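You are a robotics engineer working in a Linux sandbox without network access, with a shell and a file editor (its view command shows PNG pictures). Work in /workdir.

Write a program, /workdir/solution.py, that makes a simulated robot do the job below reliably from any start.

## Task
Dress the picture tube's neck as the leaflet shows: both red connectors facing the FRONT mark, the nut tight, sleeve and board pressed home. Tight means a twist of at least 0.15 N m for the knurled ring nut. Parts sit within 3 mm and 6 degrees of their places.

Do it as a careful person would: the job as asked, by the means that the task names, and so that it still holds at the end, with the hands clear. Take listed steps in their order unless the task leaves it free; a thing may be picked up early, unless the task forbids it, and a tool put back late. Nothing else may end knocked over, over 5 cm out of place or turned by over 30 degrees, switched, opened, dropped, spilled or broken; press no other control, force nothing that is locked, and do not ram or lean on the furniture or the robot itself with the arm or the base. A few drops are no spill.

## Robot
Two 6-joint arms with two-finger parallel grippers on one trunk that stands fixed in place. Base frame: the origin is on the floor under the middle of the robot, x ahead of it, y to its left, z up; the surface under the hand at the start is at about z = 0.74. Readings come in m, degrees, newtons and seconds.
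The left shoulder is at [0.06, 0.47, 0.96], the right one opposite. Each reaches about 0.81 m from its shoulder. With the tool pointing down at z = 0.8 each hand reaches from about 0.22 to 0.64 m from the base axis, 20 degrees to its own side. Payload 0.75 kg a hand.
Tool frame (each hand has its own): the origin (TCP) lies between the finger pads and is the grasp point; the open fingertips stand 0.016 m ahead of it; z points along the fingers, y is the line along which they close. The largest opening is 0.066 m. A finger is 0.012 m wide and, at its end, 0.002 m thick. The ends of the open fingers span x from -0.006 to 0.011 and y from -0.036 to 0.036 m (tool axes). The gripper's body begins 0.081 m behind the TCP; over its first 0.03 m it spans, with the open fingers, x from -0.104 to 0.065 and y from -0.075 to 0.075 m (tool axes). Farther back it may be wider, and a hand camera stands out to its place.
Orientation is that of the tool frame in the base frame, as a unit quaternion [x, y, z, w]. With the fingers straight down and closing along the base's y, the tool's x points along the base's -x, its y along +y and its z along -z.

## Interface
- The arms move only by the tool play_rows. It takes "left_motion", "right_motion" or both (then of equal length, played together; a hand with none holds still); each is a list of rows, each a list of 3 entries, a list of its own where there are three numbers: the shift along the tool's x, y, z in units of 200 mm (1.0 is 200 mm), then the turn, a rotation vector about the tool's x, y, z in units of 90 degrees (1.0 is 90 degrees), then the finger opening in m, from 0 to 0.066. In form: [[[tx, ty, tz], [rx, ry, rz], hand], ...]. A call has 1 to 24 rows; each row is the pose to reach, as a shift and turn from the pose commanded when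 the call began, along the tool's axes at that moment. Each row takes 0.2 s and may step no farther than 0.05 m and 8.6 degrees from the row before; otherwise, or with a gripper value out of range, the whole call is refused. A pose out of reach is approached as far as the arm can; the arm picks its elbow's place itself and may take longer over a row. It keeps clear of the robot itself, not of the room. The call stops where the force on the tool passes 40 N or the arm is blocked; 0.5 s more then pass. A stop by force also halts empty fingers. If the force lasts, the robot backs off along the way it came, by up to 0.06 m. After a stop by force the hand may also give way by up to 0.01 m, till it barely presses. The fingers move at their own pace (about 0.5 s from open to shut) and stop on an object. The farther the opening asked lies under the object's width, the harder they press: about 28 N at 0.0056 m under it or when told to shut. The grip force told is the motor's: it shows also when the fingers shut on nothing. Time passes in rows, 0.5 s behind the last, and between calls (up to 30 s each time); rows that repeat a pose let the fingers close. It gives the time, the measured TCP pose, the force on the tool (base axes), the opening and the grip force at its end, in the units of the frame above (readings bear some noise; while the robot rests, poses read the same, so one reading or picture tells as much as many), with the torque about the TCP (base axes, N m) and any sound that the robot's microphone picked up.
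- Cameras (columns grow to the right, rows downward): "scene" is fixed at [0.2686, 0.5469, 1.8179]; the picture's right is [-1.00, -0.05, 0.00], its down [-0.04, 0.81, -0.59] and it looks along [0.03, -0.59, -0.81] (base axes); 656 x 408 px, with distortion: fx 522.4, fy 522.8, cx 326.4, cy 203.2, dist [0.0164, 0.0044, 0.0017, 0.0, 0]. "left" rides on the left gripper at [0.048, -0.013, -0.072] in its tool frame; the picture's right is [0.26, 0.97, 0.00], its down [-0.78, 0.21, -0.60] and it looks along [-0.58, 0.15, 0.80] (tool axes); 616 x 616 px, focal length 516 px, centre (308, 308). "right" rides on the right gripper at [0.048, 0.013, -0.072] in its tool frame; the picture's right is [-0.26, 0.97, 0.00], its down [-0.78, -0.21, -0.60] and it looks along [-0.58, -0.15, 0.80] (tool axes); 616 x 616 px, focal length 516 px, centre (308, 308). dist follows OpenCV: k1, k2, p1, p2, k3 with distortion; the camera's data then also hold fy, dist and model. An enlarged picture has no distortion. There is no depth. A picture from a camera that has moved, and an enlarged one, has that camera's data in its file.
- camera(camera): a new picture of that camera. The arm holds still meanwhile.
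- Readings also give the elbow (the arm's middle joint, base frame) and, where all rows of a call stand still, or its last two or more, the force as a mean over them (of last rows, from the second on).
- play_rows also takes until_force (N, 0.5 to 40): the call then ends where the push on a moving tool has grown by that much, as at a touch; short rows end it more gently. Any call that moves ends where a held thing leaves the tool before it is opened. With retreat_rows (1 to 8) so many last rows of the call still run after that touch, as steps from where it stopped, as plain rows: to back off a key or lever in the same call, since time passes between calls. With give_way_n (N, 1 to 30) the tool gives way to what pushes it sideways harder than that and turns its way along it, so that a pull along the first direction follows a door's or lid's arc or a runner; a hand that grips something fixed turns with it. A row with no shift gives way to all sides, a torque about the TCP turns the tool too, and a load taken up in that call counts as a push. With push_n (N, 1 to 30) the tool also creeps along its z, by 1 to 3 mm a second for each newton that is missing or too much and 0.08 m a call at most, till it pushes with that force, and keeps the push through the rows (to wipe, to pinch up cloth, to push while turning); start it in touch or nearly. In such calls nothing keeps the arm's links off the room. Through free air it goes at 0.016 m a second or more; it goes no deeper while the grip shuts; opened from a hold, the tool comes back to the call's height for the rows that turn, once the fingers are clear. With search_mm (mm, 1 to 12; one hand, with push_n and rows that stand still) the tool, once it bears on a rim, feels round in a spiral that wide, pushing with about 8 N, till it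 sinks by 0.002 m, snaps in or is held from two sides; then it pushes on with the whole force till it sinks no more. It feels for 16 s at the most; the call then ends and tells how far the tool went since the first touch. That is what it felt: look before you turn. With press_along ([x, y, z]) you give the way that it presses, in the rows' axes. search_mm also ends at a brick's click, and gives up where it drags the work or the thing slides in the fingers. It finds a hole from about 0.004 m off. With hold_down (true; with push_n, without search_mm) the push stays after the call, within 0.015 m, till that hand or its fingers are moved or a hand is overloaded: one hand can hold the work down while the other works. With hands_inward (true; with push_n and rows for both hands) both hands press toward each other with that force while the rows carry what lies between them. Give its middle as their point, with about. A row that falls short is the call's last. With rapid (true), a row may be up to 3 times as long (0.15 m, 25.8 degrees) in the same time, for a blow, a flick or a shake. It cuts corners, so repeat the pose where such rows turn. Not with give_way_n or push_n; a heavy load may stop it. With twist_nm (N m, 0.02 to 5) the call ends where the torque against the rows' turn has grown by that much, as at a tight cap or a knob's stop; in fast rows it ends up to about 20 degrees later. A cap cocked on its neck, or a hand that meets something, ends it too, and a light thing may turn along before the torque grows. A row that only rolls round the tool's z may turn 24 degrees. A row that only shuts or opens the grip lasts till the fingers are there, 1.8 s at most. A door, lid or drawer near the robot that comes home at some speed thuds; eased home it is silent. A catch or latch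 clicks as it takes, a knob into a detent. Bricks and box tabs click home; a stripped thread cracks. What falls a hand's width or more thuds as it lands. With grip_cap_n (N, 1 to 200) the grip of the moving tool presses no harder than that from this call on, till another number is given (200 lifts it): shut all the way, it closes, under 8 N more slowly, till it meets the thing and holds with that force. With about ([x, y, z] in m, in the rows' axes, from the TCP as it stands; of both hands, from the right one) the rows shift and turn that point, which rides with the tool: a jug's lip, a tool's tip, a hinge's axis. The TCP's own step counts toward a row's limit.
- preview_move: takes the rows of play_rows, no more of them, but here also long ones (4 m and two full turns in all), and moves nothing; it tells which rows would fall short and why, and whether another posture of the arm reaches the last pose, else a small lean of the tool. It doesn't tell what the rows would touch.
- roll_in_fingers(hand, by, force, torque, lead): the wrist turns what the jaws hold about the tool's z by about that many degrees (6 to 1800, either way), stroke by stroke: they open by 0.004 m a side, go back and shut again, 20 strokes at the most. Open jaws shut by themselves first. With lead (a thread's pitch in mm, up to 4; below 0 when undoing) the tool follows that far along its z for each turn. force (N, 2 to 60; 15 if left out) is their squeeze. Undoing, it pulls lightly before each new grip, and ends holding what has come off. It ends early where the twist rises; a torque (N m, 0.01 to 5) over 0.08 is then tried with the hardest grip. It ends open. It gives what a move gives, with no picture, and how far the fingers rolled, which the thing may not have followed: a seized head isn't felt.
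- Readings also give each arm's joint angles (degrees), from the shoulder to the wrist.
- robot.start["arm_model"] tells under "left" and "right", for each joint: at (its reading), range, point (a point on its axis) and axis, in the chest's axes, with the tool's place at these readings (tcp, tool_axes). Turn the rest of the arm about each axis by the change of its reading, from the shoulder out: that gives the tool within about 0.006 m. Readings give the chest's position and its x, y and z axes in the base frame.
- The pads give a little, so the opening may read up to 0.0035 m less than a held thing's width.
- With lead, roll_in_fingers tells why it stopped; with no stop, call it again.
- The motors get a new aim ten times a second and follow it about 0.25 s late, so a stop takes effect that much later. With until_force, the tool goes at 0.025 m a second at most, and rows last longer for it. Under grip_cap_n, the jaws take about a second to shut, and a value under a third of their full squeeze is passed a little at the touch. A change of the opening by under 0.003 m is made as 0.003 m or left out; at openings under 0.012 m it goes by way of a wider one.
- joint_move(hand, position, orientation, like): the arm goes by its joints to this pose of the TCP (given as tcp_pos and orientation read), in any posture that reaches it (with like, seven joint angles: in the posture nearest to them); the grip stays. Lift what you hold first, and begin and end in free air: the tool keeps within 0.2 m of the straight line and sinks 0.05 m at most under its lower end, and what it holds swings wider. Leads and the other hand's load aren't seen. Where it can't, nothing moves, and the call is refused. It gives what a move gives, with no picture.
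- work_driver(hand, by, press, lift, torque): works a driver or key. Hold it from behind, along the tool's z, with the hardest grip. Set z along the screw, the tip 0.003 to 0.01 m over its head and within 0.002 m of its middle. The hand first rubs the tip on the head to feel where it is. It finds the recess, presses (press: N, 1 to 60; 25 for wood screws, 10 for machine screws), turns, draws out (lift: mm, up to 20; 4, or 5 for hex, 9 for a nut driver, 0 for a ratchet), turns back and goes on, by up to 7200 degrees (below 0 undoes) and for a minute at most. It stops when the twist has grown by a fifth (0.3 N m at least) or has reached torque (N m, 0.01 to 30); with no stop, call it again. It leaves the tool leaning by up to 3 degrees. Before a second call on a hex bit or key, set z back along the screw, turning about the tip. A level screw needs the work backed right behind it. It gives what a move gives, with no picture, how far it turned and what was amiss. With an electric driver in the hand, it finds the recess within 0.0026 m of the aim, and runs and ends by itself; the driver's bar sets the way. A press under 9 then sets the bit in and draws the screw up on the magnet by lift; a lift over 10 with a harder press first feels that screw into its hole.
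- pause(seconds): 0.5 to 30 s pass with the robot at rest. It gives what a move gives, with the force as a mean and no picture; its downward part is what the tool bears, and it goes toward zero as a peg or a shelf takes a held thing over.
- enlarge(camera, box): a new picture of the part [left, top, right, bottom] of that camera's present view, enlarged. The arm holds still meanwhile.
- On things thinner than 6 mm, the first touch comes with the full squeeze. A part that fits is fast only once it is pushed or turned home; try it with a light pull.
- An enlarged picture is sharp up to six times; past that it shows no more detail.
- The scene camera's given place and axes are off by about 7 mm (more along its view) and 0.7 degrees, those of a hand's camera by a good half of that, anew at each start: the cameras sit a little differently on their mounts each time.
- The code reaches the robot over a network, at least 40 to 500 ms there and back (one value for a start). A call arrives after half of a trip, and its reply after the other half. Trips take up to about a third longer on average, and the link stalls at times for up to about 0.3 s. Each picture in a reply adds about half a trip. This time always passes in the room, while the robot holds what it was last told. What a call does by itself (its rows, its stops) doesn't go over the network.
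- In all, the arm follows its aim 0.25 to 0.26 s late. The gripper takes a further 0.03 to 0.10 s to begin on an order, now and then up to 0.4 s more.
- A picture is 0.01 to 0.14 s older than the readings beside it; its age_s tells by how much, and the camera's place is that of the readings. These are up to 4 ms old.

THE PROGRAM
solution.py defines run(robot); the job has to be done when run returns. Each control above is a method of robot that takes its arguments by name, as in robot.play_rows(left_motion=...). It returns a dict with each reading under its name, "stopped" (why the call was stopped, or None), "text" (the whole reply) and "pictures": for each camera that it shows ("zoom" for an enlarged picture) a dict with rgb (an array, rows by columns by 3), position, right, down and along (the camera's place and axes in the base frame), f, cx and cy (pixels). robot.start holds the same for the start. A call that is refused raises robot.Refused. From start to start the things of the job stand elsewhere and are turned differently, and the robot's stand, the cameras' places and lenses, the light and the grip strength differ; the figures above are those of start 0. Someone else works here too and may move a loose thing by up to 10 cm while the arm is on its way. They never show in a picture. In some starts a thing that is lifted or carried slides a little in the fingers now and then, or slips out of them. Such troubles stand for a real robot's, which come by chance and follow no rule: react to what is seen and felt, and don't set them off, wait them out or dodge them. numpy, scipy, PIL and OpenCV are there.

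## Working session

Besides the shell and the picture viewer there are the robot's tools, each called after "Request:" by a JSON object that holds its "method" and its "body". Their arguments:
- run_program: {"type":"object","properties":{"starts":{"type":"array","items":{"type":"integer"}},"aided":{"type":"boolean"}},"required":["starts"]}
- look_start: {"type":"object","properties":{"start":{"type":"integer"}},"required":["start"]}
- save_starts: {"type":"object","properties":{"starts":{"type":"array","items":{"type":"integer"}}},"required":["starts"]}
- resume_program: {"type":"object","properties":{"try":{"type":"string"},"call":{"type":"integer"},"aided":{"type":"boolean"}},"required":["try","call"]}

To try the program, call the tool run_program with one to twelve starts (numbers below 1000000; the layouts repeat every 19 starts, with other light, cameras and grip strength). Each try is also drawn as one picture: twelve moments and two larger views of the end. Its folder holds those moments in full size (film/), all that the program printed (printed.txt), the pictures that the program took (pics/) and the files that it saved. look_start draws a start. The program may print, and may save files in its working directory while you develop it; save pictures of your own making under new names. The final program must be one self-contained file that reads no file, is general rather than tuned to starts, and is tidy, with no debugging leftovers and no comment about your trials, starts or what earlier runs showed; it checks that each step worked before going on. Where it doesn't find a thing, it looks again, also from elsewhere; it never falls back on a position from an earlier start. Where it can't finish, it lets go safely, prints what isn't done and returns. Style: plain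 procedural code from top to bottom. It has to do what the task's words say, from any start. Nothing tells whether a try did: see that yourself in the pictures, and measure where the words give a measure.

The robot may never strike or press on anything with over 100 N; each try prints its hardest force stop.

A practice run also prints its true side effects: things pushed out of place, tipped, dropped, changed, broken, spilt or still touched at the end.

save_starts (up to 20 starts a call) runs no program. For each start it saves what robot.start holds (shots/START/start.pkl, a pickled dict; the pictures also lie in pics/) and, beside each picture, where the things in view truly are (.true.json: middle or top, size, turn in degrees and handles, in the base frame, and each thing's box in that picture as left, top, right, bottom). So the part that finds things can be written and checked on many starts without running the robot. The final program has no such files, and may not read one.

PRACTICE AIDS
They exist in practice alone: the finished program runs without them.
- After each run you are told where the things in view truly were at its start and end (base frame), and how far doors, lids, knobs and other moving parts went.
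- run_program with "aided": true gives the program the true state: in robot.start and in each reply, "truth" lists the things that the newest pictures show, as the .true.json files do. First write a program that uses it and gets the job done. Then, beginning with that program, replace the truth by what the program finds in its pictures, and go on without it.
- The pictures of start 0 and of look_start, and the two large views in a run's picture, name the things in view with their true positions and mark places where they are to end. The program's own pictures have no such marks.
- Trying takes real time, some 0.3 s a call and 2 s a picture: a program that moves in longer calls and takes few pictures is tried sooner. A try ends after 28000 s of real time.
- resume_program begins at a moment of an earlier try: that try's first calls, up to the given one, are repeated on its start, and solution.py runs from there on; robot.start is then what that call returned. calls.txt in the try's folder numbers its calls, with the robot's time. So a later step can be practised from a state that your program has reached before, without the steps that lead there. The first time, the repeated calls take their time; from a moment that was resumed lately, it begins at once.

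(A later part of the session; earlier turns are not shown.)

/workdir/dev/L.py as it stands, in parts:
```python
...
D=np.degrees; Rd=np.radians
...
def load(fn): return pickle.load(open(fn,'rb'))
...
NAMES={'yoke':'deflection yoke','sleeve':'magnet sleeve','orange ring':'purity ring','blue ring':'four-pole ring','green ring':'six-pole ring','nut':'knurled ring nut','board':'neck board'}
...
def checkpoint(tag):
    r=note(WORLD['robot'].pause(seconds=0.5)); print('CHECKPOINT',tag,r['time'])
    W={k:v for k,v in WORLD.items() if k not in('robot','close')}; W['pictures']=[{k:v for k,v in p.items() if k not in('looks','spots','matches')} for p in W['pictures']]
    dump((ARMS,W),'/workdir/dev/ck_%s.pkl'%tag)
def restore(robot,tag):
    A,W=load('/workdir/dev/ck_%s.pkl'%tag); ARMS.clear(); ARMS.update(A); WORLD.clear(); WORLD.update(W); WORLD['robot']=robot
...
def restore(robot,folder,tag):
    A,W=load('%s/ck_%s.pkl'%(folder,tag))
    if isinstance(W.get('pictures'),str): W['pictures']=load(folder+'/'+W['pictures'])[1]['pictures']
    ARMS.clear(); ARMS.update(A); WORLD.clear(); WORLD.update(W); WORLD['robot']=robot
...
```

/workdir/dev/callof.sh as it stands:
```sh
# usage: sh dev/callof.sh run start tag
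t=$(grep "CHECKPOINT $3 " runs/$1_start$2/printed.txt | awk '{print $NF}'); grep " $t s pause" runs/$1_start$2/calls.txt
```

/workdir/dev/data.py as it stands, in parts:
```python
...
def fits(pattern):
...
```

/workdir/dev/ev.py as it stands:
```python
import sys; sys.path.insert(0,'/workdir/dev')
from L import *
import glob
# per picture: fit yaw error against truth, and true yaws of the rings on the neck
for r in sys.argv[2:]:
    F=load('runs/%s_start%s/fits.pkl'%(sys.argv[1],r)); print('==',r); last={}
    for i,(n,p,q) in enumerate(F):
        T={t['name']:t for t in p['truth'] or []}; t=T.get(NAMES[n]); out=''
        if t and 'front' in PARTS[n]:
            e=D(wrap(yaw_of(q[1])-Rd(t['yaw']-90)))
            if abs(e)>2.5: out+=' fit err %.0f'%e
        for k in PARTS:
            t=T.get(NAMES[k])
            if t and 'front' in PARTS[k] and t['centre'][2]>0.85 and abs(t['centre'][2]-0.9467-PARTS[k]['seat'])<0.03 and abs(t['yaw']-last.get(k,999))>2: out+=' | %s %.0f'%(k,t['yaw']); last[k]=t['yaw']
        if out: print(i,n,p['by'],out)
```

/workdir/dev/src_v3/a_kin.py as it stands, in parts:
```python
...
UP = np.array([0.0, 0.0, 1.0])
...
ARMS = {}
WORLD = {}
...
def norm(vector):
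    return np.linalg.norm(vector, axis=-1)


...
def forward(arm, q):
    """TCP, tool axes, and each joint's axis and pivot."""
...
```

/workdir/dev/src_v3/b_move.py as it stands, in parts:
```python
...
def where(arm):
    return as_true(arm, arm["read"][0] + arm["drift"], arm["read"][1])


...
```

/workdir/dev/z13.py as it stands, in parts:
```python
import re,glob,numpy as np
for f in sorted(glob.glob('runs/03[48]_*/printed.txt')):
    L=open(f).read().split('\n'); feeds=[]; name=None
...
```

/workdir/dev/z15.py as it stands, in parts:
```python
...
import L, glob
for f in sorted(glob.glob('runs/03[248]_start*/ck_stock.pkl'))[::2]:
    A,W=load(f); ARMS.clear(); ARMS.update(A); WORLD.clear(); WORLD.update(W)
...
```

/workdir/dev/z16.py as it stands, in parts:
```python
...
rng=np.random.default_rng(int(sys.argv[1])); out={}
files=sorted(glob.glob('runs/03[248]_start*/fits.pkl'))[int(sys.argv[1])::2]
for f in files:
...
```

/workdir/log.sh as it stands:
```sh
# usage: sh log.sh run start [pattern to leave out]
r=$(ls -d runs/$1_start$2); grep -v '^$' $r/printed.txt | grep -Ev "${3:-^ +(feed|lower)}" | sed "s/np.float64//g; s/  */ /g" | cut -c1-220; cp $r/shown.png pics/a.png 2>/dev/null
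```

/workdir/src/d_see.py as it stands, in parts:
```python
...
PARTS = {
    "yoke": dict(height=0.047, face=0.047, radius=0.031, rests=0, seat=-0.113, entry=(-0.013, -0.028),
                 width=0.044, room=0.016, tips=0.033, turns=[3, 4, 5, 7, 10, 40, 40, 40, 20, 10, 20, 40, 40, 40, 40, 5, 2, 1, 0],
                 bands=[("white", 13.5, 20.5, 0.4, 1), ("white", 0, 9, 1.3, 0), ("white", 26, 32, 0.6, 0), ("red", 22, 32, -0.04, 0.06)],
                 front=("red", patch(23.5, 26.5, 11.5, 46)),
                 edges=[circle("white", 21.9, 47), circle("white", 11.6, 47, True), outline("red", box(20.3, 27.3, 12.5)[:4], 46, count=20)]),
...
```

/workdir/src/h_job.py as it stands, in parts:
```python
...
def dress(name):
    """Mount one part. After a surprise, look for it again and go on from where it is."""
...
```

```bash
cd /workdir && sh log.sh 040 56 'settle' | cut -c1-200 | sed -n '/CHECKPOINT orange/,/CHECKPOINT blue/p' | tail -62; python3 dev/ev.py 040 56 49 57 58 59 60 62 63 64 65 66
```

```text
 feed [ -0.3 -0.6 -33.4] [-3. -4. 0.]
 feed [ 0.4 0.4 -36.1] [3. 5. 1.]
 feed [ 0.4 0.4 -36.3] [2. 4. 1.]
 feed [ 0.3 0.4 -36.4] [3. 4. 2.]
 feed [ 0.1 0.3 -38.9] [4. 6. 1.]
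 feed [ 0.2 0.5 -40.7] [3. 3. 2.]
 feed [ 1.1 -0.2 -40.8] [1. 0. 5.]
 feed [ 0.5 0.1 -43.6] [1. 2. 5.]
 feed [ 0.5 -0. -44. ] [-4. -4. 3.]
 feed [ 0.5 -0.1 -44.6] [2. 2. 6.]
#34 held blue ring [ 2.2 -0. 14.1] moved [-0.1 -0. -0.1] [ 0. -3. -0.] sure 0.51 open 42.1
HELD UP blue ring -44.2 tilt 3
#35 held blue ring [ 2.2 -0. 14.1] moved [0. 0. 0.] [-0. -0. 0.] sure 0.80 open 41.7
 feed [0.6 2.4 8.6] [7. 9. 1.]
 feed [-0.7 -0.7 -2.7] [ 7. 11. 2.]
 feed [ -0.4 -0.1 -12.9] [6. 8. 1.]
 feed [ 0.1 0.3 -14.6] [-0. -1. 2.]
 feed [ 0.1 1.1 -22.5] [0. 2. 3.]
 feed [ -0.3 0.6 -27.1] [2. 2. 2.]
 feed [ -0.9 0.4 -29.6] [2. 3. 2.]
 feed [ -1.4 -0.1 -33.6] [-4. -5. -1.]
 feed [ -1.1 0.3 -33.6] [ 0. -0. -0.]
 feed [ 0.7 2.3 -33.9] [6. 9. 1.]
 feed [ 0.3 2.1 -34. ] [7. 9. 4.]
 feed [ 0.3 2. -34. ] [4. 5. 3.]
 feed [ 0.4 1.9 -34.1] [ 6. 7. 10.]
#36 held blue ring [ 2.2 -0. 14.1] moved [0. 0. 0.] [0. 0. 0.] sure 0.68 open 41.7
HELD UP blue ring -34.3 tilt 1
#37 held blue ring [ 2.2 -0. 14.1] moved [0. 0. 0.] [ 0. -0. 0.] sure 0.78 open 41.7
 feed [ 0.7 -2. 5.9] [ 7. 10. 1.]
 feed [ 0.7 -2. -0.8] [3. 5. 2.]
 feed [ 0.4 -1.8 -6.8] [1. 1. 2.]
 feed [ 0.3 -0. -15.4] [1. 1. 2.]
 feed [ 0. 0.2 -21.9] [3. 4. 1.]
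 feed [ 0.2 -1.6 -27.8] [3. 3. 1.]
 feed [ -1.7 -1.7 -34.2] [6. 8. 3.]
 feed [ -1.3 -1.1 -34.1] [4. 6. 0.]
 feed [ 0.7 -0.5 -37.4] [3. 4. 1.]
 feed [ 0.6 -0.5 -38.3] [-2. -3. -3.]
 feed [ 0.6 -0.4 -38.3] [-1. -0. 0.]
 feed [ 0.4 -0.4 -39.2] [4. 4. 3.]
 feed [ 0.3 -0.5 -39.8] [-0. -0. 0.]
 feed [ 0.5 -0.5 -40.7] [-1. 1. 2.]
 feed [ 0.3 -0.4 -42. ] [4. 4. 4.]
 feed [ 0.5 -0.4 -43.8] [4. 5. 3.]
 feed [ 0.5 -0.6 -48.2] [-1. -1. 0.]
#38 held blue ring [ 2.2 -0. 14.1] moved [-0. -0. -0.] [-0. 0. -0.] sure 0.48 open 41.7
 lower [ -0.3 -0.9 -35.2] lag [1.8 4.8 8.6] -0.1 F [3. 5. 3.] o 41.7
 lower [ -0.2 -0.8 -36. ] lag [1.8 5.1 9.7] -0.1 F [ 4. 6. 10.] o 41.7
bottom blue ring 2.8 snapped False
HEARD None stopped in row 1 (right hand): the force on the tool passed its limit at 40 N (the readings are from after the stop); the commanded pose is now the measured one 525.0
#39 on neck blue ring [ 1. 0.3 -0.4] [ 0.3 -0.1 -14. ] agree 0.51
AGAIN blue ring
#40 held blue ring [ 8.8 -0. 19.8] moved [1. 1.3 0.3] [-1.8 0. -7. ] sure 0.44 open 41.3
#41 held blue ring [ 8.8 -0. 19.8] moved [-0. -0. -0.] [-0. 0. 0.] sure 0.49 open 41.3
 lower [ 4.7 2. -24. ] lag [ 2.1 0.5 -1.2] -0.2 F [ 5. 6. -2.] o 41.3
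 lower [ 4.6 2.1 -25.7] lag [2.1 0.9 4.6] -0.2 F [-1. -3. 2.] o 41.3
 lower [ 4.6 2. -28.2] lag [2.3 1.2 9.9] -0.1 F [ 2. -0. 2.] o 41.3
 lower [ 4.8 1.8 -29.8] lag [ 2.6 1. 10.4] -0.1 F [3. 2. 3.] o 41.3
bottom blue ring 2.3 snapped False
#42 on neck blue ring [-0.7 -0.4 -0.2] [ 0.2 0.4 -0.5] agree 0.37
CHECKPOINT blue 556.0
== 56
7 yoke on_neck  | yoke -89
21 orange ring inspect_held  | orange ring -90
32 blue ring inspect_held  | blue ring -90
39 blue ring on_neck  | orange ring -106 | blue ring -104
40 blue ring inspect_held  | blue ring -97
42 blue ring on_neck  | blue ring -90
48 green ring inspect_held  | green ring -89
62 board inspect_held  | board 119
68 board inspect_held  | board -90
== 49
4 yoke inspect_held  | yoke -120
12 yoke on_neck  | yoke -90
28 orange ring inspect_held  fit err -3
31 orange ring inspect_held  | orange ring -90
38 blue ring inspect_held  | blue ring -90
45 green ring inspect_held  | green ring -90
64 board find_stray  fit err 81
65 board find_stray  fit err -9
66 board on_neck  fit err -93
67 board find_stray  fit err -35
68 board find_stray  fit err 83
69 board find_stray  fit err 80
70 board on_neck  fit err -93
71 board find_stray  fit err 98
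72 board find_stray  fit err -8
73 board on_neck  fit err -96
74 board find_stray  fit err 88
75 board find_stray  fit err -35
76 board on_neck  fit err -91
77 board find_stray  fit err 82
78 board find_stray  fit err 119
79 board on_neck  fit err -100
80 board find_stray  fit err -28
81 board find_stray  fit err 84
82 board find_stray  fit err 86
83 board on_neck  fit err -93
84 board find_stray  fit err 91
85 board find_stray  fit err 12
86 board on_neck  fit err -101
== 57
7 yoke on_neck  | yoke -92
21 orange ring inspect_held  | orange ring -89
28 blue ring inspect_held  | blue ring -90
35 green ring inspect_held  | green ring -89
62 board inspect_held  | board -90
== 58
7 yoke on_neck  | yoke -91
25 orange ring inspect_held  | orange ring -90
32 blue ring inspect_held  | blue ring -90
39 green ring inspect_held  | green ring -90
55 board inspect  fit err -12
61 board inspect_held  | board -49
67 board inspect_held  | board -92
== 59
7 yoke on_neck  | yoke -90
21 orange ring inspect_held  | orange ring -90
28 blue ring inspect_held  | blue ring -90
35 green ring inspect_held  | green ring -90
50 board inspect_held  | board -90
== 60
7 yoke on_neck  | yoke -88
25 orange ring inspect_held  | orange ring -90
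32 blue ring inspect_held  | blue ring -90
39 green ring inspect_held  | green ring -90
54 board inspect_held  | board -91
55 board on_neck  fit err 3
== 62
7 yoke on_neck  | yoke -89
21 orange ring inspect_held  | orange ring -90
30 blue ring inspect_held  | blue ring -90
37 green ring inspect_held  | green ring -90
54 board inspect_held  | board -89
== 63
12 yoke on_neck  | yoke -89
26 orange ring inspect_held  | orange ring -90
33 blue ring inspect_held  | blue ring -90
40 green ring inspect_held  | green ring -89
56 board inspect_held  | board 111
62 board inspect_held  | board -89
63 board on_neck  fit err -3
== 64
7 yoke on_neck  | yoke -134
24 orange ring inspect_held  | orange ring 32
30 orange ring inspect_held  | orange ring -136
37 blue ring inspect_held  | blue ring -135
50 green ring inspect_held  | green ring -135
65 board inspect_held  | board -135
68 board on_neck  | board -138
== 65
15 yoke on_neck  | yoke -89
34 orange ring inspect_held  | orange ring -90
41 blue ring inspect_held  | blue ring -90
48 green ring inspect_held  | green ring -90
63 board inspect_held  | board -90
== 66
7 yoke on_neck  | yoke -89
26 orange ring inspect_held  | orange ring -89
33 blue ring inspect_held  | blue ring -89
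40 green ring inspect_held  | green ring -89
57 board inspect_held  | board -89
```

```bash
cd /workdir && cat src/a_kin.py | sed -n 1,142p; grep -n -B8 -A4 ' 52[45]\.' runs/040_start56/calls.txt | cut -c1-250 | head -40
```

```text
import itertools

import cv2
import numpy as np
from scipy.linalg import block_diag
from scipy.spatial.transform import Rotation

UP = np.array([0.0, 0.0, 1.0])
HANDS = ("right", "left")
WIDE_OPEN = 0.066
REACH = 0.597
MAT = np.float32([59, 90, 85])

ARMS = {}
WORLD = {}


# ---------------------------------------------------------------- geometry and the arm's kinematics

def turn(vector):
    return Rotation.from_rotvec(vector).as_matrix()


def turn_of(matrix):
    return Rotation.from_matrix(matrix).as_rotvec()


def rz(angle):
    c, s = np.cos(angle), np.sin(angle)
    return np.array([[c, -s, 0], [s, c, 0], [0, 0, 1.0]])


def ry(angle):
    c, s = np.cos(angle), np.sin(angle)
    return np.array([[c, 0, s], [0, 1.0, 0], [-s, 0, c]])


def wrap(angle):
    return (angle + np.pi) % (2 * np.pi) - np.pi


def norm(vector):
    return np.linalg.norm(vector, axis=-1)


def yaw_of(R):
    return np.arctan2(R[1, 0], R[0, 0])


def relative(frame, pose):
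    return (pose[0] - frame[0]) @ frame[1], frame[1].T @ pose[1]


def placed(frame, pose):
    return frame[0] + frame[1] @ pose[0], frame[1] @ pose[1]


def upright(p, yaw=0.0):
    return p, rz(yaw)


def tilt_of(R):
    return np.arccos(np.clip(R[2, 2], -1, 1))


def nearest_turn(matrix):
    u, _, v = np.linalg.svd(matrix)
    return u @ v


def pointing(heading, lean):
    """Tool axes with the fingers down, the camera facing the heading and the fingertips leaning that way."""
    return rz(heading) @ ry(np.pi - lean)


def make_arm(start, hand):
    model, picture = start["arm_model"][hand], start["pictures"][hand]
    points = np.array(model["point"])
    side = 1.0 if hand == "right" else -1.0
    gaze = np.array([[-0.2560 * side, -0.7755, -0.5771], [0.9667, -0.2055 * side, -0.1527 * side], [0, -0.5969, 0.8023]])
    return dict(name=hand, side=side, shoulder=points[1] + np.round(start["chest position"], 3),
                upper=norm(points[3] - points[1]), fore=norm(points[5] - points[3]), hand=norm(model["tcp"] - points[5]),
                eye=np.array([0.0483, 0.01285 * side, -0.072]), gaze=nearest_turn(gaze), focal=picture["f"],
                size=picture["rgb"].shape[0], error=np.zeros(15), drift=np.zeros(3), slack=np.zeros(6), grip=WIDE_OPEN,
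                gains=np.ones(3), knows_neck=False, load=None)


def forward(arm, q):
    """TCP, tool axes, and each joint's axis and pivot."""
    waist = rz(q[0])
    upper = waist @ ry(q[1])
    fore = upper @ ry(q[2])
    rolled = fore @ rz(q[3])
    tool = rolled @ ry(q[4]) @ rz(q[5])
    elbow = arm["shoulder"] + arm["upper"] * upper[:, 2]
    wrist = elbow + arm["fore"] * fore[:, 2]
    axes = np.array([UP, waist[:, 1], waist[:, 1], fore[:, 2], rolled[:, 1], tool[:, 2]])
    pivots = np.array([arm["shoulder"], arm["shoulder"], elbow, wrist, wrist, wrist])
    return wrist + arm["hand"] * tool[:, 2], tool, axes, pivots


def inverse(arm, p, R):
    w = p - arm["hand"] * R[:, 2] - arm["shoulder"]
    a, b = arm["upper"], arm["fore"]
    waist = np.arctan2(w[1], w[0])
    elbow = np.arccos(min(1.0, (w @ w - a * a - b * b) / (2 * a * b)))
    shoulder = np.arctan2(np.hypot(w[0], w[1]), w[2]) - np.arctan2(b * np.sin(elbow), a + b * np.cos(elbow))
    M = (rz(waist) @ ry(shoulder + elbow)).T @ R
    return np.array([waist, shoulder, elbow, np.arctan2(M[1, 2], M[0, 2]),
                     np.arccos(np.clip(M[2, 2], -1, 1)), np.arctan2(M[2, 1], -M[2, 0])])


def as_true(arm, p, R):
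    """Where the tool is when it reads (p, R). arm["error"]: joint offsets, camera shift, camera turn, base shift."""
    p, R = forward(arm, inverse(arm, p, R) + arm["error"][:6])[:2]
    return p + arm["error"][12:], R


def as_read(arm, p, R):
    return forward(arm, inverse(arm, p - arm["error"][12:], R) - arm["error"][:6])[:2]


def camera_pose(arm, q):
    """The hand camera's place and axes at the read joint angles, and how they depend on arm["error"]."""
    error = arm["error"]
    p, R, axes, pivots = forward(arm, q + error[:6])
    eye = p + R @ (arm["eye"] + error[6:9])
    slope = np.zeros((6, 15))
    slope[:3, :6], slope[3:, :6] = np.cross(axes, eye - pivots).T, axes.T
    slope[:3, 6:9], slope[3:, 9:12], slope[:3, 12:] = R, R, np.eye(3)
    return eye + error[12:], R @ turn(error[9:12]) @ arm["gaze"], slope


def within_reach(arm, p, R, reach=REACH + 0.004):
    """R, leant as little as it takes for the wrist to reach."""
    for _ in range(80):
        w = p - arm["hand"] * R[:, 2] - arm["shoulder"] - arm["error"][12:]
        if norm(w) <= reach:
            break
        axis = np.cross(R[:, 2], w)
        R = turn(axis / norm(axis) * 0.015) @ R
    return R
370-370 516.2 s play_rows
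371-371 517.2 s play_rows
372-372 518.1 s play_rows
373-373 519.1 s play_rows
374-374 520.0 s play_rows
375-375 521.0 s play_rows
376-376 521.0 s enlarge
377-377 523.2 s play_rows
378:378 524.2 s play_rows
379:379 525.0 s play_rows
380:380 525.7 s play_rows
381-381 527.0 s play_rows
382-382 527.1 s enlarge
383-383 530.7 s play_rows
384-384 531.7 s play_rows
```

```bash
cd /workdir && cat > dev/z17.py <<'E'
import sys; sys.path.insert(0,'/workdir/dev')
from L import *
import glob,re
rows=[]
for d in sorted(glob.glob('runs/0[34]*_start*')):
    if int(d[5:8])<32: continue
    try: F=load(d+'/fits.pkl'); A,W=load(d+'/ck_stock.pkl')
    except Exception: continue
    txt=open(d+'/printed.txt').read()
    txt=re.sub(r'\n\n+','\n',txt)
    for m in re.finditer(r'leg (\w+ ring|nut|sleeve|board) (\w+) lean (-?\d+) turn (\d+) cost \d+ None(.*?)CHECKPOINT',txt,re.S):
        n,h,lean,tn,body=m.groups()
        if 'Looking' in body or 'leg ' in body: continue
        idx=re.findall(r'#(\d+)\s*held',body)
        if len(idx)<4: continue
        q=F[int(idx[2])][1]['joints']
        f=np.array([[float(x) for x in re.findall(r'-?[\d.]+',l)] for l in re.findall(r'feed (.*)',body)])
        if not len(f): continue
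        e=PARTS[n]['entry'][0]*1000
        sel=f[(f[:,2]>e-1)&(f[:,2]<e+10)]
        if len(sel)<2: continue
        a=A[h]; st=norm(forward(a,q)[3][3]-a['shoulder'])
        rows.append((st,D(q[2]),int(lean),np.sqrt((sel[:,:2]**2).sum(1).mean()),np.abs(f[:,3:5]).mean(),body.count('HELD UP'),'ring' in n))
r=np.array(rows)
for lo,hi in ((0,.5),(.5,.54),(.54,.56),(.56,.575),(.575,.585),(.585,.592),(.592,.62)):
  for ring in (1,0):
    s=r[(r[:,0]>=lo)&(r[:,0]<hi)&(r[:,6]==ring)]
    if len(s): print(lo,hi,'ring' if ring else 'else',len(s),'elbow %.0f lean %.0f err %.2f F %.1f held %.2f'%tuple(s[:,1:6].mean(0)))
print(a['upper']+a['fore'])
E
python3 dev/z17.py; sed -n '/CHECKPOINT orange/,/CHECKPOINT blue/p' runs/040_start56/printed.txt | grep leg
```

```text
0 0.5 ring 18 elbow 75 lean 1 err 0.81 F 0.7 held 1.00
0 0.5 else 9 elbow 81 lean 9 err 0.68 F 0.9 held 0.44
0.5 0.54 ring 17 elbow 63 lean 0 err 0.72 F 0.7 held 0.12
0.5 0.54 else 19 elbow 63 lean 5 err 0.83 F 1.3 held 1.21
0.54 0.56 ring 5 elbow 49 lean 7 err 0.57 F 1.4 held 0.20
0.54 0.56 else 1 elbow 53 lean 21 err 0.94 F 1.9 held 0.00
0.56 0.575 ring 4 elbow 40 lean 21 err 0.93 F 1.9 held 0.00
0.56 0.575 else 8 elbow 39 lean 28 err 0.95 F 2.7 held 1.00
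0.575 0.585 ring 20 elbow 33 lean 9 err 0.83 F 3.2 held 0.40
0.575 0.585 else 12 elbow 35 lean 22 err 0.93 F 3.2 held 0.75
0.585 0.592 ring 5 elbow 28 lean 17 err 0.77 F 3.5 held 0.00
0.585 0.592 else 2 elbow 26 lean 28 err 0.86 F 5.1 held 0.50
0.592 0.62 ring 11 elbow 17 lean 12 err 0.91 F 5.6 held 0.09
0.592 0.62 else 3 elbow 23 lean 26 err 0.90 F 4.8 held 1.00
0.6058884707355506
leg blue ring right lean 14 turn 200 cost 15 None
```

```bash
cd /workdir && cat dev/sab.py; cat dev/build.py; cat > dev/x1.py <<'E'
def rings(tag):
    r=WORLD['robot'].camera(camera='right'); T={t['name']:t for t in r.get('truth') or []}
    print('R',tag,[ (T[NAMES[k]]['yaw'],T[NAMES[k]]['centre'][2]) if NAMES[k] in T else None for k in ('sleeve','orange ring','blue ring','green ring','nut')], ((where(ARMS['right'])[0]-WORLD['tube'][0])*1000).round(1))
def spy(fn):
    f=globals()[fn]
    def g(*a,**k):
        r=f(*a,**k)
        if sys._getframe(1).f_code.co_name=='tighten': rings(fn)
        return r
    globals()[fn]=g
def job(robot):
    restore(robot,'/workdir/runs/040_start23','green')
    for fn in ('settle','lower','set_grip','let_go'): spy(fn)
    st=globals()['state']
    def state2(arm,tag=''):
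        st(arm,tag)
        if tag.startswith('stroke'): rings('turned')
    globals()['state']=state2
    dress('nut')
E
python3 dev/build.py dev dev/x1.py; sh dev/callof.sh 040 23 green
```

```text
_pick=pick; DROPPED=set()
def pick(name,leg):
    global move
    rng=np.random.default_rng(int(abs(WORLD['tube'][0][0])*1e6)+len(name)+len(WORLD['done']))
    if name in DROPPED or rng.random()>SAB.get(name,0): return _pick(name,leg)
    m0=move
    def m(arm,*goals,**k):
        if name in WORLD['loose'] or arm['load'] is None: return m0(arm,*goals,**k)
        DROPPED.add(name); h=rng.choice(HEIGHTS); path=[where(arm)]+list(goals); pts=np.concatenate([np.linspace(a[0],b[0],20) for a,b in zip(path,path[1:])])
        q=pts[np.argmin(abs(pts[:,2]-path[0][0][2]+0.035-h))]; m0(arm,(q,goals[0][1])); g=arm['grip']
        set_grip(arm,arm['opening']+0.008); set_grip(arm,g); raise LookupError('TEST DROP from %.2f'%h)
    move=m
    try: return _pick(name,leg)
    finally: move=m0
SAB={'orange ring':0.8,'blue ring':0.8,'green ring':0.8,'nut':0.3}; HEIGHTS=[0.06,0.08,0.1,0.15]
import glob,re,sys
text=''.join(open(f).read() for f in sorted(glob.glob('/workdir/src/[a-y]_*.py')))
if sys.argv[1:2]==['dev']:
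    helpers=open('/workdir/dev/L.py').read().split("exec(compile(open(_f).read(),_f,'exec'))\n")[1]
    text="import pickle,sys,time\nsys.path.insert(0,'/workdir/dev')\n"+text.replace('def run(robot)','def job(robot)')+helpers.replace('try: run(robot)','try: job(robot)')+'\nrun=dev_run\n'+''.join(open(f).read() for f in sys.argv[2:])
else:
    text=''.join(l for l in text.splitlines(True) if not re.match(r'\s*(say|show|state)\(',l) and not l.rstrip().endswith('# dev'))
compile(text,'solution.py','exec'); open('/workdir/solution.py','w').write(text); print(len(text.splitlines()),'lines')
1591 lines
403 695.0 s pause
```

Request:
{"method": "resume_program", "body": {"try": "runs/040_start23", "call": 403, "aided": true}}

```text
start 23: the program ran to its end; ended at 1085 s after 289 calls; force stops 0; side effects: none; picture: runs/041_start23/film.png
truly, at the start (base frame, m): deflection yoke middle [0.581, 0.093, 0.763], turned 124.0 degrees; purity ring middle [0.503, -0.33, 0.76], turned -95.0 degrees; four-pole ring middle [0.549, -0.205, 0.76], turned -130.0 degrees; six-pole ring middle [0.526, -0.268, 0.76], turned -105.0 degrees; magnet sleeve middle [0.482, 0.218, 0.756], turned -32.0 degrees; knurled ring nut middle [0.3, -0.16, 0.745], turned -156.0 degrees; neck board middle [0.291, 0.196, 0.754], turned -118.0 degrees
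truly, at the end (base frame, m): deflection yoke middle [0.458, -0.01, 0.856], turned -78.0 degrees; purity ring middle [0.454, -0.01, 0.891], turned -91.0 degrees; four-pole ring middle [0.454, -0.01, 0.895], turned -93.0 degrees; six-pole ring middle [0.456, -0.008, 0.899], turned -152.0 degrees; magnet sleeve middle [0.458, -0.01, 0.896], turned 0.0 degrees; knurled ring nut middle [0.458, -0.01, 0.907], turned -71.0 degrees; neck board middle [0.291, 0.196, 0.754], turned -118.0 degrees; leaflet middle [0.774, 0.06, 0.873], turned -79.0 degrees; peg board middle [0.531, -0.267, 0.752], turned -110.0 degrees
```

```bash
cd /workdir && sh log.sh 041 23 'settle|feed' | grep -E '^R|stroke' | cut -c1-150 | sed 's/, 0\./ ./g'
```

```text
stroke [ 35. 100. 100.]
R lower [(0.0 .896), (-90.0 .891), (-90.0 .895), (-91.0 .899), (-58.0 .911)] [ 2.6 -1.4 -21.7]
R set_grip [(0.0 .896), (-90.0 .891), (-90.0 .895), (-91.0 .899), (-63.0 .911)] [ -0.3 -0.1 -22.6]
 stroke [0.1 0.06 0.03 0.07 0.07 0.12 0.07 0.09] [ -0.1 0.2 -22.8] lag [-1.5 -0. 1.4] -0.2 F [-4. -8. -1.] o 38.6
R turned [(0.0 .896), (-90.0 .891), (-90.0 .895), (-91.0 .899), (-172.0 .911)] [ -0.1 0.2 -22.8]
R let_go [(0.0 .896), (-90.0 .891), (-90.0 .895), (-91.0 .899), (-172.0 .911)] [ 0.2 -0.7 9.2]
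R lower [(0.0 .896), (-90.0 .891), (-90.0 .895), (-91.0 .899), (-172.0 .911)] [ 2.6 -3.8 -21.3]
R set_grip [(0.0 .896), (-90.0 .891), (-90.0 .895), (-91.0 .899), (-176.0 .911)] [ 0.4 -2.3 -22.4]
 stroke [0.12 0.1 0.07 0.04 0.03 0.08 0.13 0.08 0.13] [ -2.6 0.5 -22.8] lag [-0.9 -1.7 1.9] -0.3 F [-5. -9. -2.] o 39.6
R turned [(0.0 .896), (-90.0 .891), (-90.0 .895), (-91.0 .899), (69.0 .91)] [ -2.6 0.5 -22.8]
R let_go [(0.0 .896), (-90.0 .891), (-90.0 .895), (-91.0 .899), (69.0 .91)] [-2.8 1.3 10. ]
R lower [(0.0 .896), (-90.0 .891), (-90.0 .895), (-91.0 .899), (69.0 .91)] [ 1.9 -2.6 -23.3]
R set_grip [(0.0 .896), (-90.0 .891), (-90.0 .895), (-91.0 .899), (65.0 .91)] [ 0.2 -1.5 -24.1]
 stroke [0.14 0.11 0.1 0.09 0.05 0.1 0.1 0.09 0.11] [ -2. 0.3 -24.2] lag [-1. -1.5 1.5] -0.3 F [-4. -9. -1.] o 39.9
R turned [(0.0 .896), (-90.0 .891), (-90.0 .895), (-91.0 .899), (-48.0 .91)] [ -2. 0.3 -24.2]
R let_go [(0.0 .896), (-90.0 .891), (-90.0 .895), (-91.0 .899), (-48.0 .91)] [-1.7 0.4 6.8]
R lower [(0.0 .896), (-90.0 .891), (-90.0 .895), (-91.0 .899), (-48.0 .91)] [ 1.9 -1.8 -21.8]
R set_grip [(0.0 .896), (-90.0 .891), (-90.0 .895), (-91.0 .899), (-51.0 .91)] [ -0.1 -0.7 -22.9]
 stroke [0.08 0.07 0.05 0.04 0.08 0.05 0.07] [ -1.5 -0. -23.3] lag [-1.5 -1. 1.3] -0.3 F [-3. -7. -2.] o 39.9
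R turned [(0.0 .896), (-90.0 .891), (-90.0 .895), (-91.0 .899), (-156.0 .909)] [ -1.5 -0. -23.3]
R let_go [(0.0 .896), (-90.0 .891), (-90.0 .895), (-91.0 .899), (-156.0 .909)] [-1. -1.2 7. ]
R lower [(0.0 .896), (-90.0 .891), (-90.0 .895), (-91.0 .899), (-156.0 .909)] [ 0.4 -4.4 -21.9]
R set_grip [(0.0 .896), (-90.0 .891), (-90.0 .895), (-91.0 .899), (-156.0 .909)] [ 0.4 -4.3 -22.2]
 stroke [0.08 0.04 0.05 0.04 0.05 0.11 0.09] [ -4.6 0.3 -22.7] lag [ 1.3 -2.8 2.8] -0.5 F [-2. -6. -1.] o 38.9
R turned [(0.0 .896), (-90.0 .891), (-90.0 .895), (-91.0 .899), (99.0 .909)] [ -4.6 0.3 -22.7]
R let_go [(0.0 .896), (-90.0 .891), (-90.0 .895), (-91.0 .899), (99.0 .909)] [-7. 1.8 6. ]
R lower [(0.0 .896), (-90.0 .891), (-90.0 .895), (-91.0 .899), (99.0 .909)] [ 1.4 -2.1 -22.6]
R set_grip [(0.0 .896), (-90.0 .891), (-90.0 .895), (-91.0 .899), (97.0 .909)] [ 0.3 -1.8 -24.3]
 stroke [0.11 0.08 0.06 0.02 0.08 0.15 0.1 0.13] [ -1.9 0.3 -24.5] lag [-0.8 -1.8 1.9] -0.8 F [ -5. -10. -1.] o 39.9
R turned [(0.0 .896), (-90.0 .891), (-90.0 .895), (-95.0 .899), (-12.0 .908)] [ -1.9 0.3 -24.5]
R let_go [(0.0 .896), (-90.0 .891), (-90.0 .895), (-95.0 .899), (-12.0 .908)] [-1.9 0.7 5.8]
R lower [(0.0 .896), (-90.0 .891), (-90.0 .895), (-95.0 .899), (-12.0 .908)] [ 1.5 -4.3 -22.3]
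R set_grip [(0.0 .896), (-90.0 .891), (-90.0 .895), (-95.0 .899), (-14.0 .908)] [ 0.5 -3.5 -22.5]
 stroke [ 0.1 0.07 0.07 -0.04 -0.02 0.08 0.15 0.14 0.13] [ -3.8 0.1 -23. ] lag [ 0.8 -1.5 3.6] 0.3 F [-3. -6. -0.] o 39.6
R turned [(0.0 .896), (-90.0 .891), (-90.0 .895), (-95.0 .899), (-114.0 .908)] [ -3.8 0.1 -23. ]
R let_go [(0.0 .896), (-90.0 .891), (-90.0 .895), (-95.0 .899), (-114.0 .908)] [-4.7 -0.3 5.6]
R lower [(0.0 .896), (-90.0 .891), (-90.0 .895), (-95.0 .899), (-114.0 .908)] [ 0.6 -2.8 -21.8]
R set_grip [(0.0 .896), (-90.0 .891), (-90.0 .895), (-95.0 .899), (-115.0 .908)] [ 0.2 -2.4 -22.9]
 stroke [0.15 0.12 0.07 0.08 0.01 0.03 0.07 0.08 0.09] [ -2.8 -0.1 -23. ] lag [ 0.7 -0.6 0.9] 0.2 F [-1. -3. -5.] o 39.6
R turned [(0.0 .896), (-90.0 .891), (-90.0 .895), (-95.0 .899), (143.0 .907)] [ -2.8 -0.1 -23. ]
R let_go [(0.0 .896), (-90.0 .891), (-90.0 .895), (-95.0 .899), (143.0 .907)] [-4.6 -0.3 8.7]
R lower [(0.0 .896), (-90.0 .891), (-90.0 .895), (-95.0 .899), (143.0 .907)] [ 1.8 -3.7 -24. ]
R set_grip [(0.0 .896), (-90.0 .891), (-90.0 .895), (-95.0 .899), (141.0 .907)] [ 0.3 -2.7 -24.4]
 stroke [0.13 0.08 0.07 0.02 0.06 0.12 0.15 0.12 0.12 0.1 0.1 ] [ -3.3 0.6 -24.6] lag [ 0.2 -0.9 2.8] -0.4 F [-3. -8. -0.] o 38.9
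R turned [(0.0 .896), (-91.0 .891), (-93.0 .895), (-151.0 .899), (32.0 .907)] [ -3.3 0.6 -24.6]
R let_go [(0.0 .896), (-91.0 .891), (-93.0 .895), (-152.0 .899), (32.0 .907)] [-3.4 0.3 4.5]
R lower [(0.0 .896), (-91.0 .891), (-93.0 .895), (-152.0 .899), (32.0 .907)] [ 2.5 -3. -21.3]
R set_grip [(0.0 .896), (-91.0 .891), (-93.0 .895), (-152.0 .899), (28.0 .907)] [ 0.2 -1.4 -21.8]
 stroke [0.07 0.04 0.05 0.04 0.12 0.14 0.16 0.27 0.34 0.38 0.48] [ -2.1 -0.1 -22. ] lag [-0.8 -1.2 3.8] 0.3 F [-4. -8. 0.] o 38.9
R turned [(0.0 .896), (-91.0 .891), (-94.0 .895), (-152.0 .899), (-71.0 .907)] [ -2.1 -0.1 -22. ]
R let_go [(0.0 .896), (-91.0 .891), (-93.0 .895), (-152.0 .899), (-71.0 .907)] [-1.1 -0.5 6. ]
```

```bash
cd /workdir && sh log.sh 040 58 'feed' | cut -c1-170 | sed -n '/CHECKPOINT green/,/CHECKPOINT nut/p' | grep -v '^ lower' | head -60; sh log.sh 040 58 'feed' | cut -c1-170 | grep -B9 'not between'
```

```text
CHECKPOINT green 534.2
leg nut right lean 0 turn 250 cost 0 None
#41 inspect nut [ 1.6 -0.2 -0.4] 0.0 agree 0.94
#42 inspect nut [-0.1 -0.1 -0.1] 0.0 agree 0.91
#43 held nut [ 2.5 -0.1 18.8] moved [-0. -0. 0.] [ 0. -0. -0.] sure 0.89 open 39.9
#44 held nut [ 2.5 -0.1 18.8] moved [-0. -0. -0.] [-0. -0. -0.] sure 0.86 open 39.9
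#45 held nut [ 2.5 -0.1 18.8] moved [0. 0. 0.] [-0. -0. 0.] sure 0.82 open 39.9
#46 held nut [ 2.8 -0.1 18.5] moved [ 0.3 -0. -0.3] [ 0. -0. -0.] sure 0.59 open 39.5
HELD UP nut -36.3 tilt 0
#47 held nut [ 2.5 -0.1 18.5] moved [-0.4 -0.1 -0.1] [ 0.2 -1.7 0. ] sure 0.78 open 39.5
#48 held nut [ 2.5 -0.1 18.5] moved [0. 0. 0.] [ 0. 0. -0.] sure 0.62 open 39.5
bottom nut 4.1 snapped False
#49 on neck nut [-0.5 -0.3 4.2] [ 0.3 -0.1 -0. ] agree 0.71
stroke [ 0. 50. 160.]
 stroke [0.03 0.08 0.03 0.06 0.06 0.04 0.06 0.03 0.06 0.05 0.01] [ -1.5 -1.8 -25.7] lag [ 0.6 -1.8 -11.1] 0.2 F [-1. -2. -5.] o 38.8
Looking again: the nut is not between the fingers.
TROUBLE ['dress', 'tighten']
CHECKPOINT trouble1 648.0
TRUTH nut [0.408, -0.06, 0.91] -128.0 tilt 0
found board [0.357 0.117 0.739] votes 8.3
#50stray nut [ 0.327 -0.071 0.779] votes 0.4 [ 0.3327 -0.0734 0.7733] tilt 34 agree 0.08
#51stray nut [ 0.543 -0.243 0.748] votes 0.4 [ 0.5376 -0.2615 0.7333] tilt 24 agree 0.13
#52stray nut [ 0.427 -0.029 0.799] votes 0.3 [ 0.4129 -0.0455 0.8084] tilt 18 agree 0.10
#53 on neck nut [-0.4 -0.1 3.7] [-0.4 0.3 -0. ] agree 0.66
stroke [ 0. 50. 160.]
 stroke [0.02 0.05 0.06 0.03 0.04 0.05 0.01 0.03 0.02 0.01 0.02] [ -1.2 -2.5 -23.9] lag [ 1.8 -1.3 -8.2] -0.2 F [ 2. 2. -3.] o 39.9
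 stroke [0.03 0.03 0. 0.04 0.03 0.05 0.04 0.01 0.04 0.05 0.06] [ -1.9 -4.2 -24.7] lag [ 1.8 -1.1 -9.1] 0.2 F [ 1. 2. -4.] o 38.8
 stroke [0.02 0.05 0. 0.02 0.04 0.03 0.05 0.06 0.02 0.05 0.05] [ -1.3 -2.1 -23.9] lag [ 0.8 0. -8.3] 0.4 F [5. 6. 2.] o 39.9
 stroke [0.02 0.06 0.08 0.03 0.04 0.07 0.03 0.07 0.04 0.06 0.04] [ -1.9 -4.2 -26.4] lag [ 2. -0.2 -8. ] 0.3 F [ 4. 4. -0.] o 38.8
 stroke [0.03 0.02 0.03 0.03 0.04 0.04 0.05 0.05 0.02 0.04 0.05] [ -1.4 -3.2 -24.5] lag [ 1.9 -0.1 -7.6] 0.1 F [ 4. 4. -0.] o 39.9
 stroke [0.03 0.08 0. 0.04 0.08 0.18 0.27 0.25 0.36 0.39 0.44] [ 0.6 -2.3 -26.6] lag [ 0.5 -0.4 -9.4] 2.9 F [ 1. -0. -6.] o 38.8
#54 on neck nut [-0.2 -0.2 -0.3] [-0. 0. -0.] agree 0.64
CHECKPOINT nut 1046.8
 lower [ 0.6 1.8 -22.5] lag [1.1 0.6 1.5] -0.3 F [2. 2. 3.] o 52.8
 lower [ 0.3 1.9 -24.6] lag [0.8 0.7 1.4] -0.2 F [2. 3. 2.] o 52.8
 stroke [0.03 0.08 0.03 0.06 0.06 0.04 0.06 0.03 0.06 0.05 0.01] [ -1.5 -1.8 -25.7] lag [ 0.6 -1.8 -11.1] 0.2 F [-1. -2. -5.] o 38.8
 lower [ 1. 3. -14.7] lag [ 0.5 0.8 -9.4] -0.3 F [ 1. 1. -2.] o 52.8
 lower [ 1.5 3.3 -17.3] lag [ 1. 1.2 -4.9] -0.2 F [1. 1. 0.] o 52.8
 lower [ 1.5 3.2 -18.4] lag [1.2 1.3 1.4] -0.2 F [1. 2. 1.] o 52.8
 lower [ 2. 3.6 -19.7] lag [1.7 1.7 3.5] -0.4 F [1. 0. 2.] o 52.8
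 lower [ 1.9 3.9 -22.4] lag [1.6 2. 3.9] -0.3 F [1. 2. 2.] o 52.8
 lower [ 2. 3.9 -24. ] lag [1.7 2. 4.3] -0.3 F [1. 0. 2.] o 52.8
Looking again: the nut is not between the fingers.
```

```bash
cd /workdir && python3 - <<'E'
import sys; sys.path.insert(0,'/workdir/dev')
from L import *
A,W=load('runs/040_start58/ck_trouble1.pkl'); a=A['right']; print(a['opening'],a['grip'],a['force'])
E
grep -B6 -A1 ' 648.0' runs/040_start58/calls.txt; sh log.sh 040 64 'settle' | cut -c1-170 | sed -n '/CHECKPOINT orange/,/CHECKPOINT green/p' | grep -v feed
```

```text
0.0308 0.031 [-3.3 -3.6 -0.6]
451 641.6 s play_rows
452 642.6 s play_rows
453 643.6 s play_rows
454 644.6 s play_rows
455 645.5 s play_rows
456 646.9 s play_rows
457 648.0 s pause
458 648.1 s camera
CHECKPOINT orange 495.1
leg blue ring right lean 0 turn 180 cost 8 None
#32 inspect blue ring [-0.8 1.2 -0.1] 0.6 agree 0.76
#33 inspect blue ring [-0.1 0. -0.1] 0.1 agree 0.71
#34 held blue ring [ 3.7 -0. 14.5] moved [0.9 0.8 0.2] [-0. -0. -0.2] sure 0.75 open 42.8
#35 held blue ring [ 3.7 -0. 14.5] moved [ 0. -0. -0.] [ 0. 0. -0.] sure 0.88 open 42.8
#36 held blue ring [ 3.7 -0. 14.5] moved [-0. 0. 0.] [0. 0. 0.] sure 0.85 open 42.8
#37 held blue ring [ 3.7 -0. 14.5] moved [ 0. -0. 0.] [ 0. -0. -0.] sure 0.66 open 42.8
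HELD UP blue ring -35.4 tilt 0
#38 held blue ring [ 3.7 -0. 14.5] moved [ 0. -0. -0.] [-0. -0. -0.] sure 0.86 open 42.8
#39 held blue ring [ 3.7 -0. 14.5] moved [-0. 0. 0.] [ 0. 0. -0.] sure 0.63 open 42.8
HELD UP blue ring -35.6 tilt 0
#40 held blue ring [ 3.7 -0. 14.5] moved [-0. 0. 0.] [-0. -0. -0.] sure 0.86 open 42.8
#41 held blue ring [ 3.1 0. 13.7] moved [-0.6 0. -0.8] [ -0.1 -21. -0.4] sure 0.55 open 42.8
HELD UP blue ring -38.9 tilt 21
#42 held blue ring [ 3.1 0. 13.7] moved [ 0. -0. 0.] [0. 0. 0.] sure 0.89 open 42.8
#43 held blue ring [ 3.1 0. 13.7] moved [ 0. 0. -0.] [ 0. -0. 0.] sure 0.64 open 42.8
 lower [ 5.7 -6.1 -38.1] lag [0.4 1. 4.9] 0.0 F [-1. -1. 4.] o 42.8
 lower [ 5.8 -6.1 -38.9] lag [0.5 1. 6.1] -0.1 F [ 1. -1. 11.] o 42.8
bottom blue ring 2.5 snapped False
#44 on neck blue ring [ 0.3 -0.1 0.4] [-0.9 -0.2 -0. ] agree 0.59
CHECKPOINT blue 639.7
leg green ring right lean 7 turn 350 cost 12 None
#45 inspect green ring [-0.3 1.1 -0.6] -0.1 agree 0.67
#46 inspect green ring [0.1 0.1 0.1] 0.1 agree 0.60
#47 held green ring [ 3.9 -0.2 15. ] moved [-0. -0. 0.] [-0. 0. -0.] sure 0.68 open 42.3
#48 held green ring [ 3.9 -0.2 15. ] moved [ 0. -0. -0.] [ 0. -0. -0.] sure 0.81 open 42.3
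#49 held green ring [ 4.1 -0.1 14.9] moved [ 0.2 0.1 -0.1] [-0.5 -0. -3.8] sure 0.79 open 41.8
#50 held green ring [ 4.1 -0.1 14.9] moved [-0. -0. -0.] [ 0. -0. 0.] sure 0.52 open 41.8
 lower [ -1.4 1.4 -28.8] lag [1. 0.2 2.4] -0.0 F [3. 1. 2.] o 41.8
 lower [ -1.3 1.6 -30.7] lag [1.1 0.4 3.4] -0.1 F [0. 0. 2.] o 41.8
 lower [ -1.2 1.5 -32. ] lag [1.2 0.3 4.1] -0.1 F [1. 1. 4.] o 41.8
bottom green ring 1.7 snapped False
#51 on neck green ring [ 0.1 -0.3 0.5] [ 0.2 -0.2 -1.6] agree 0.51
CHECKPOINT green 707.4
```

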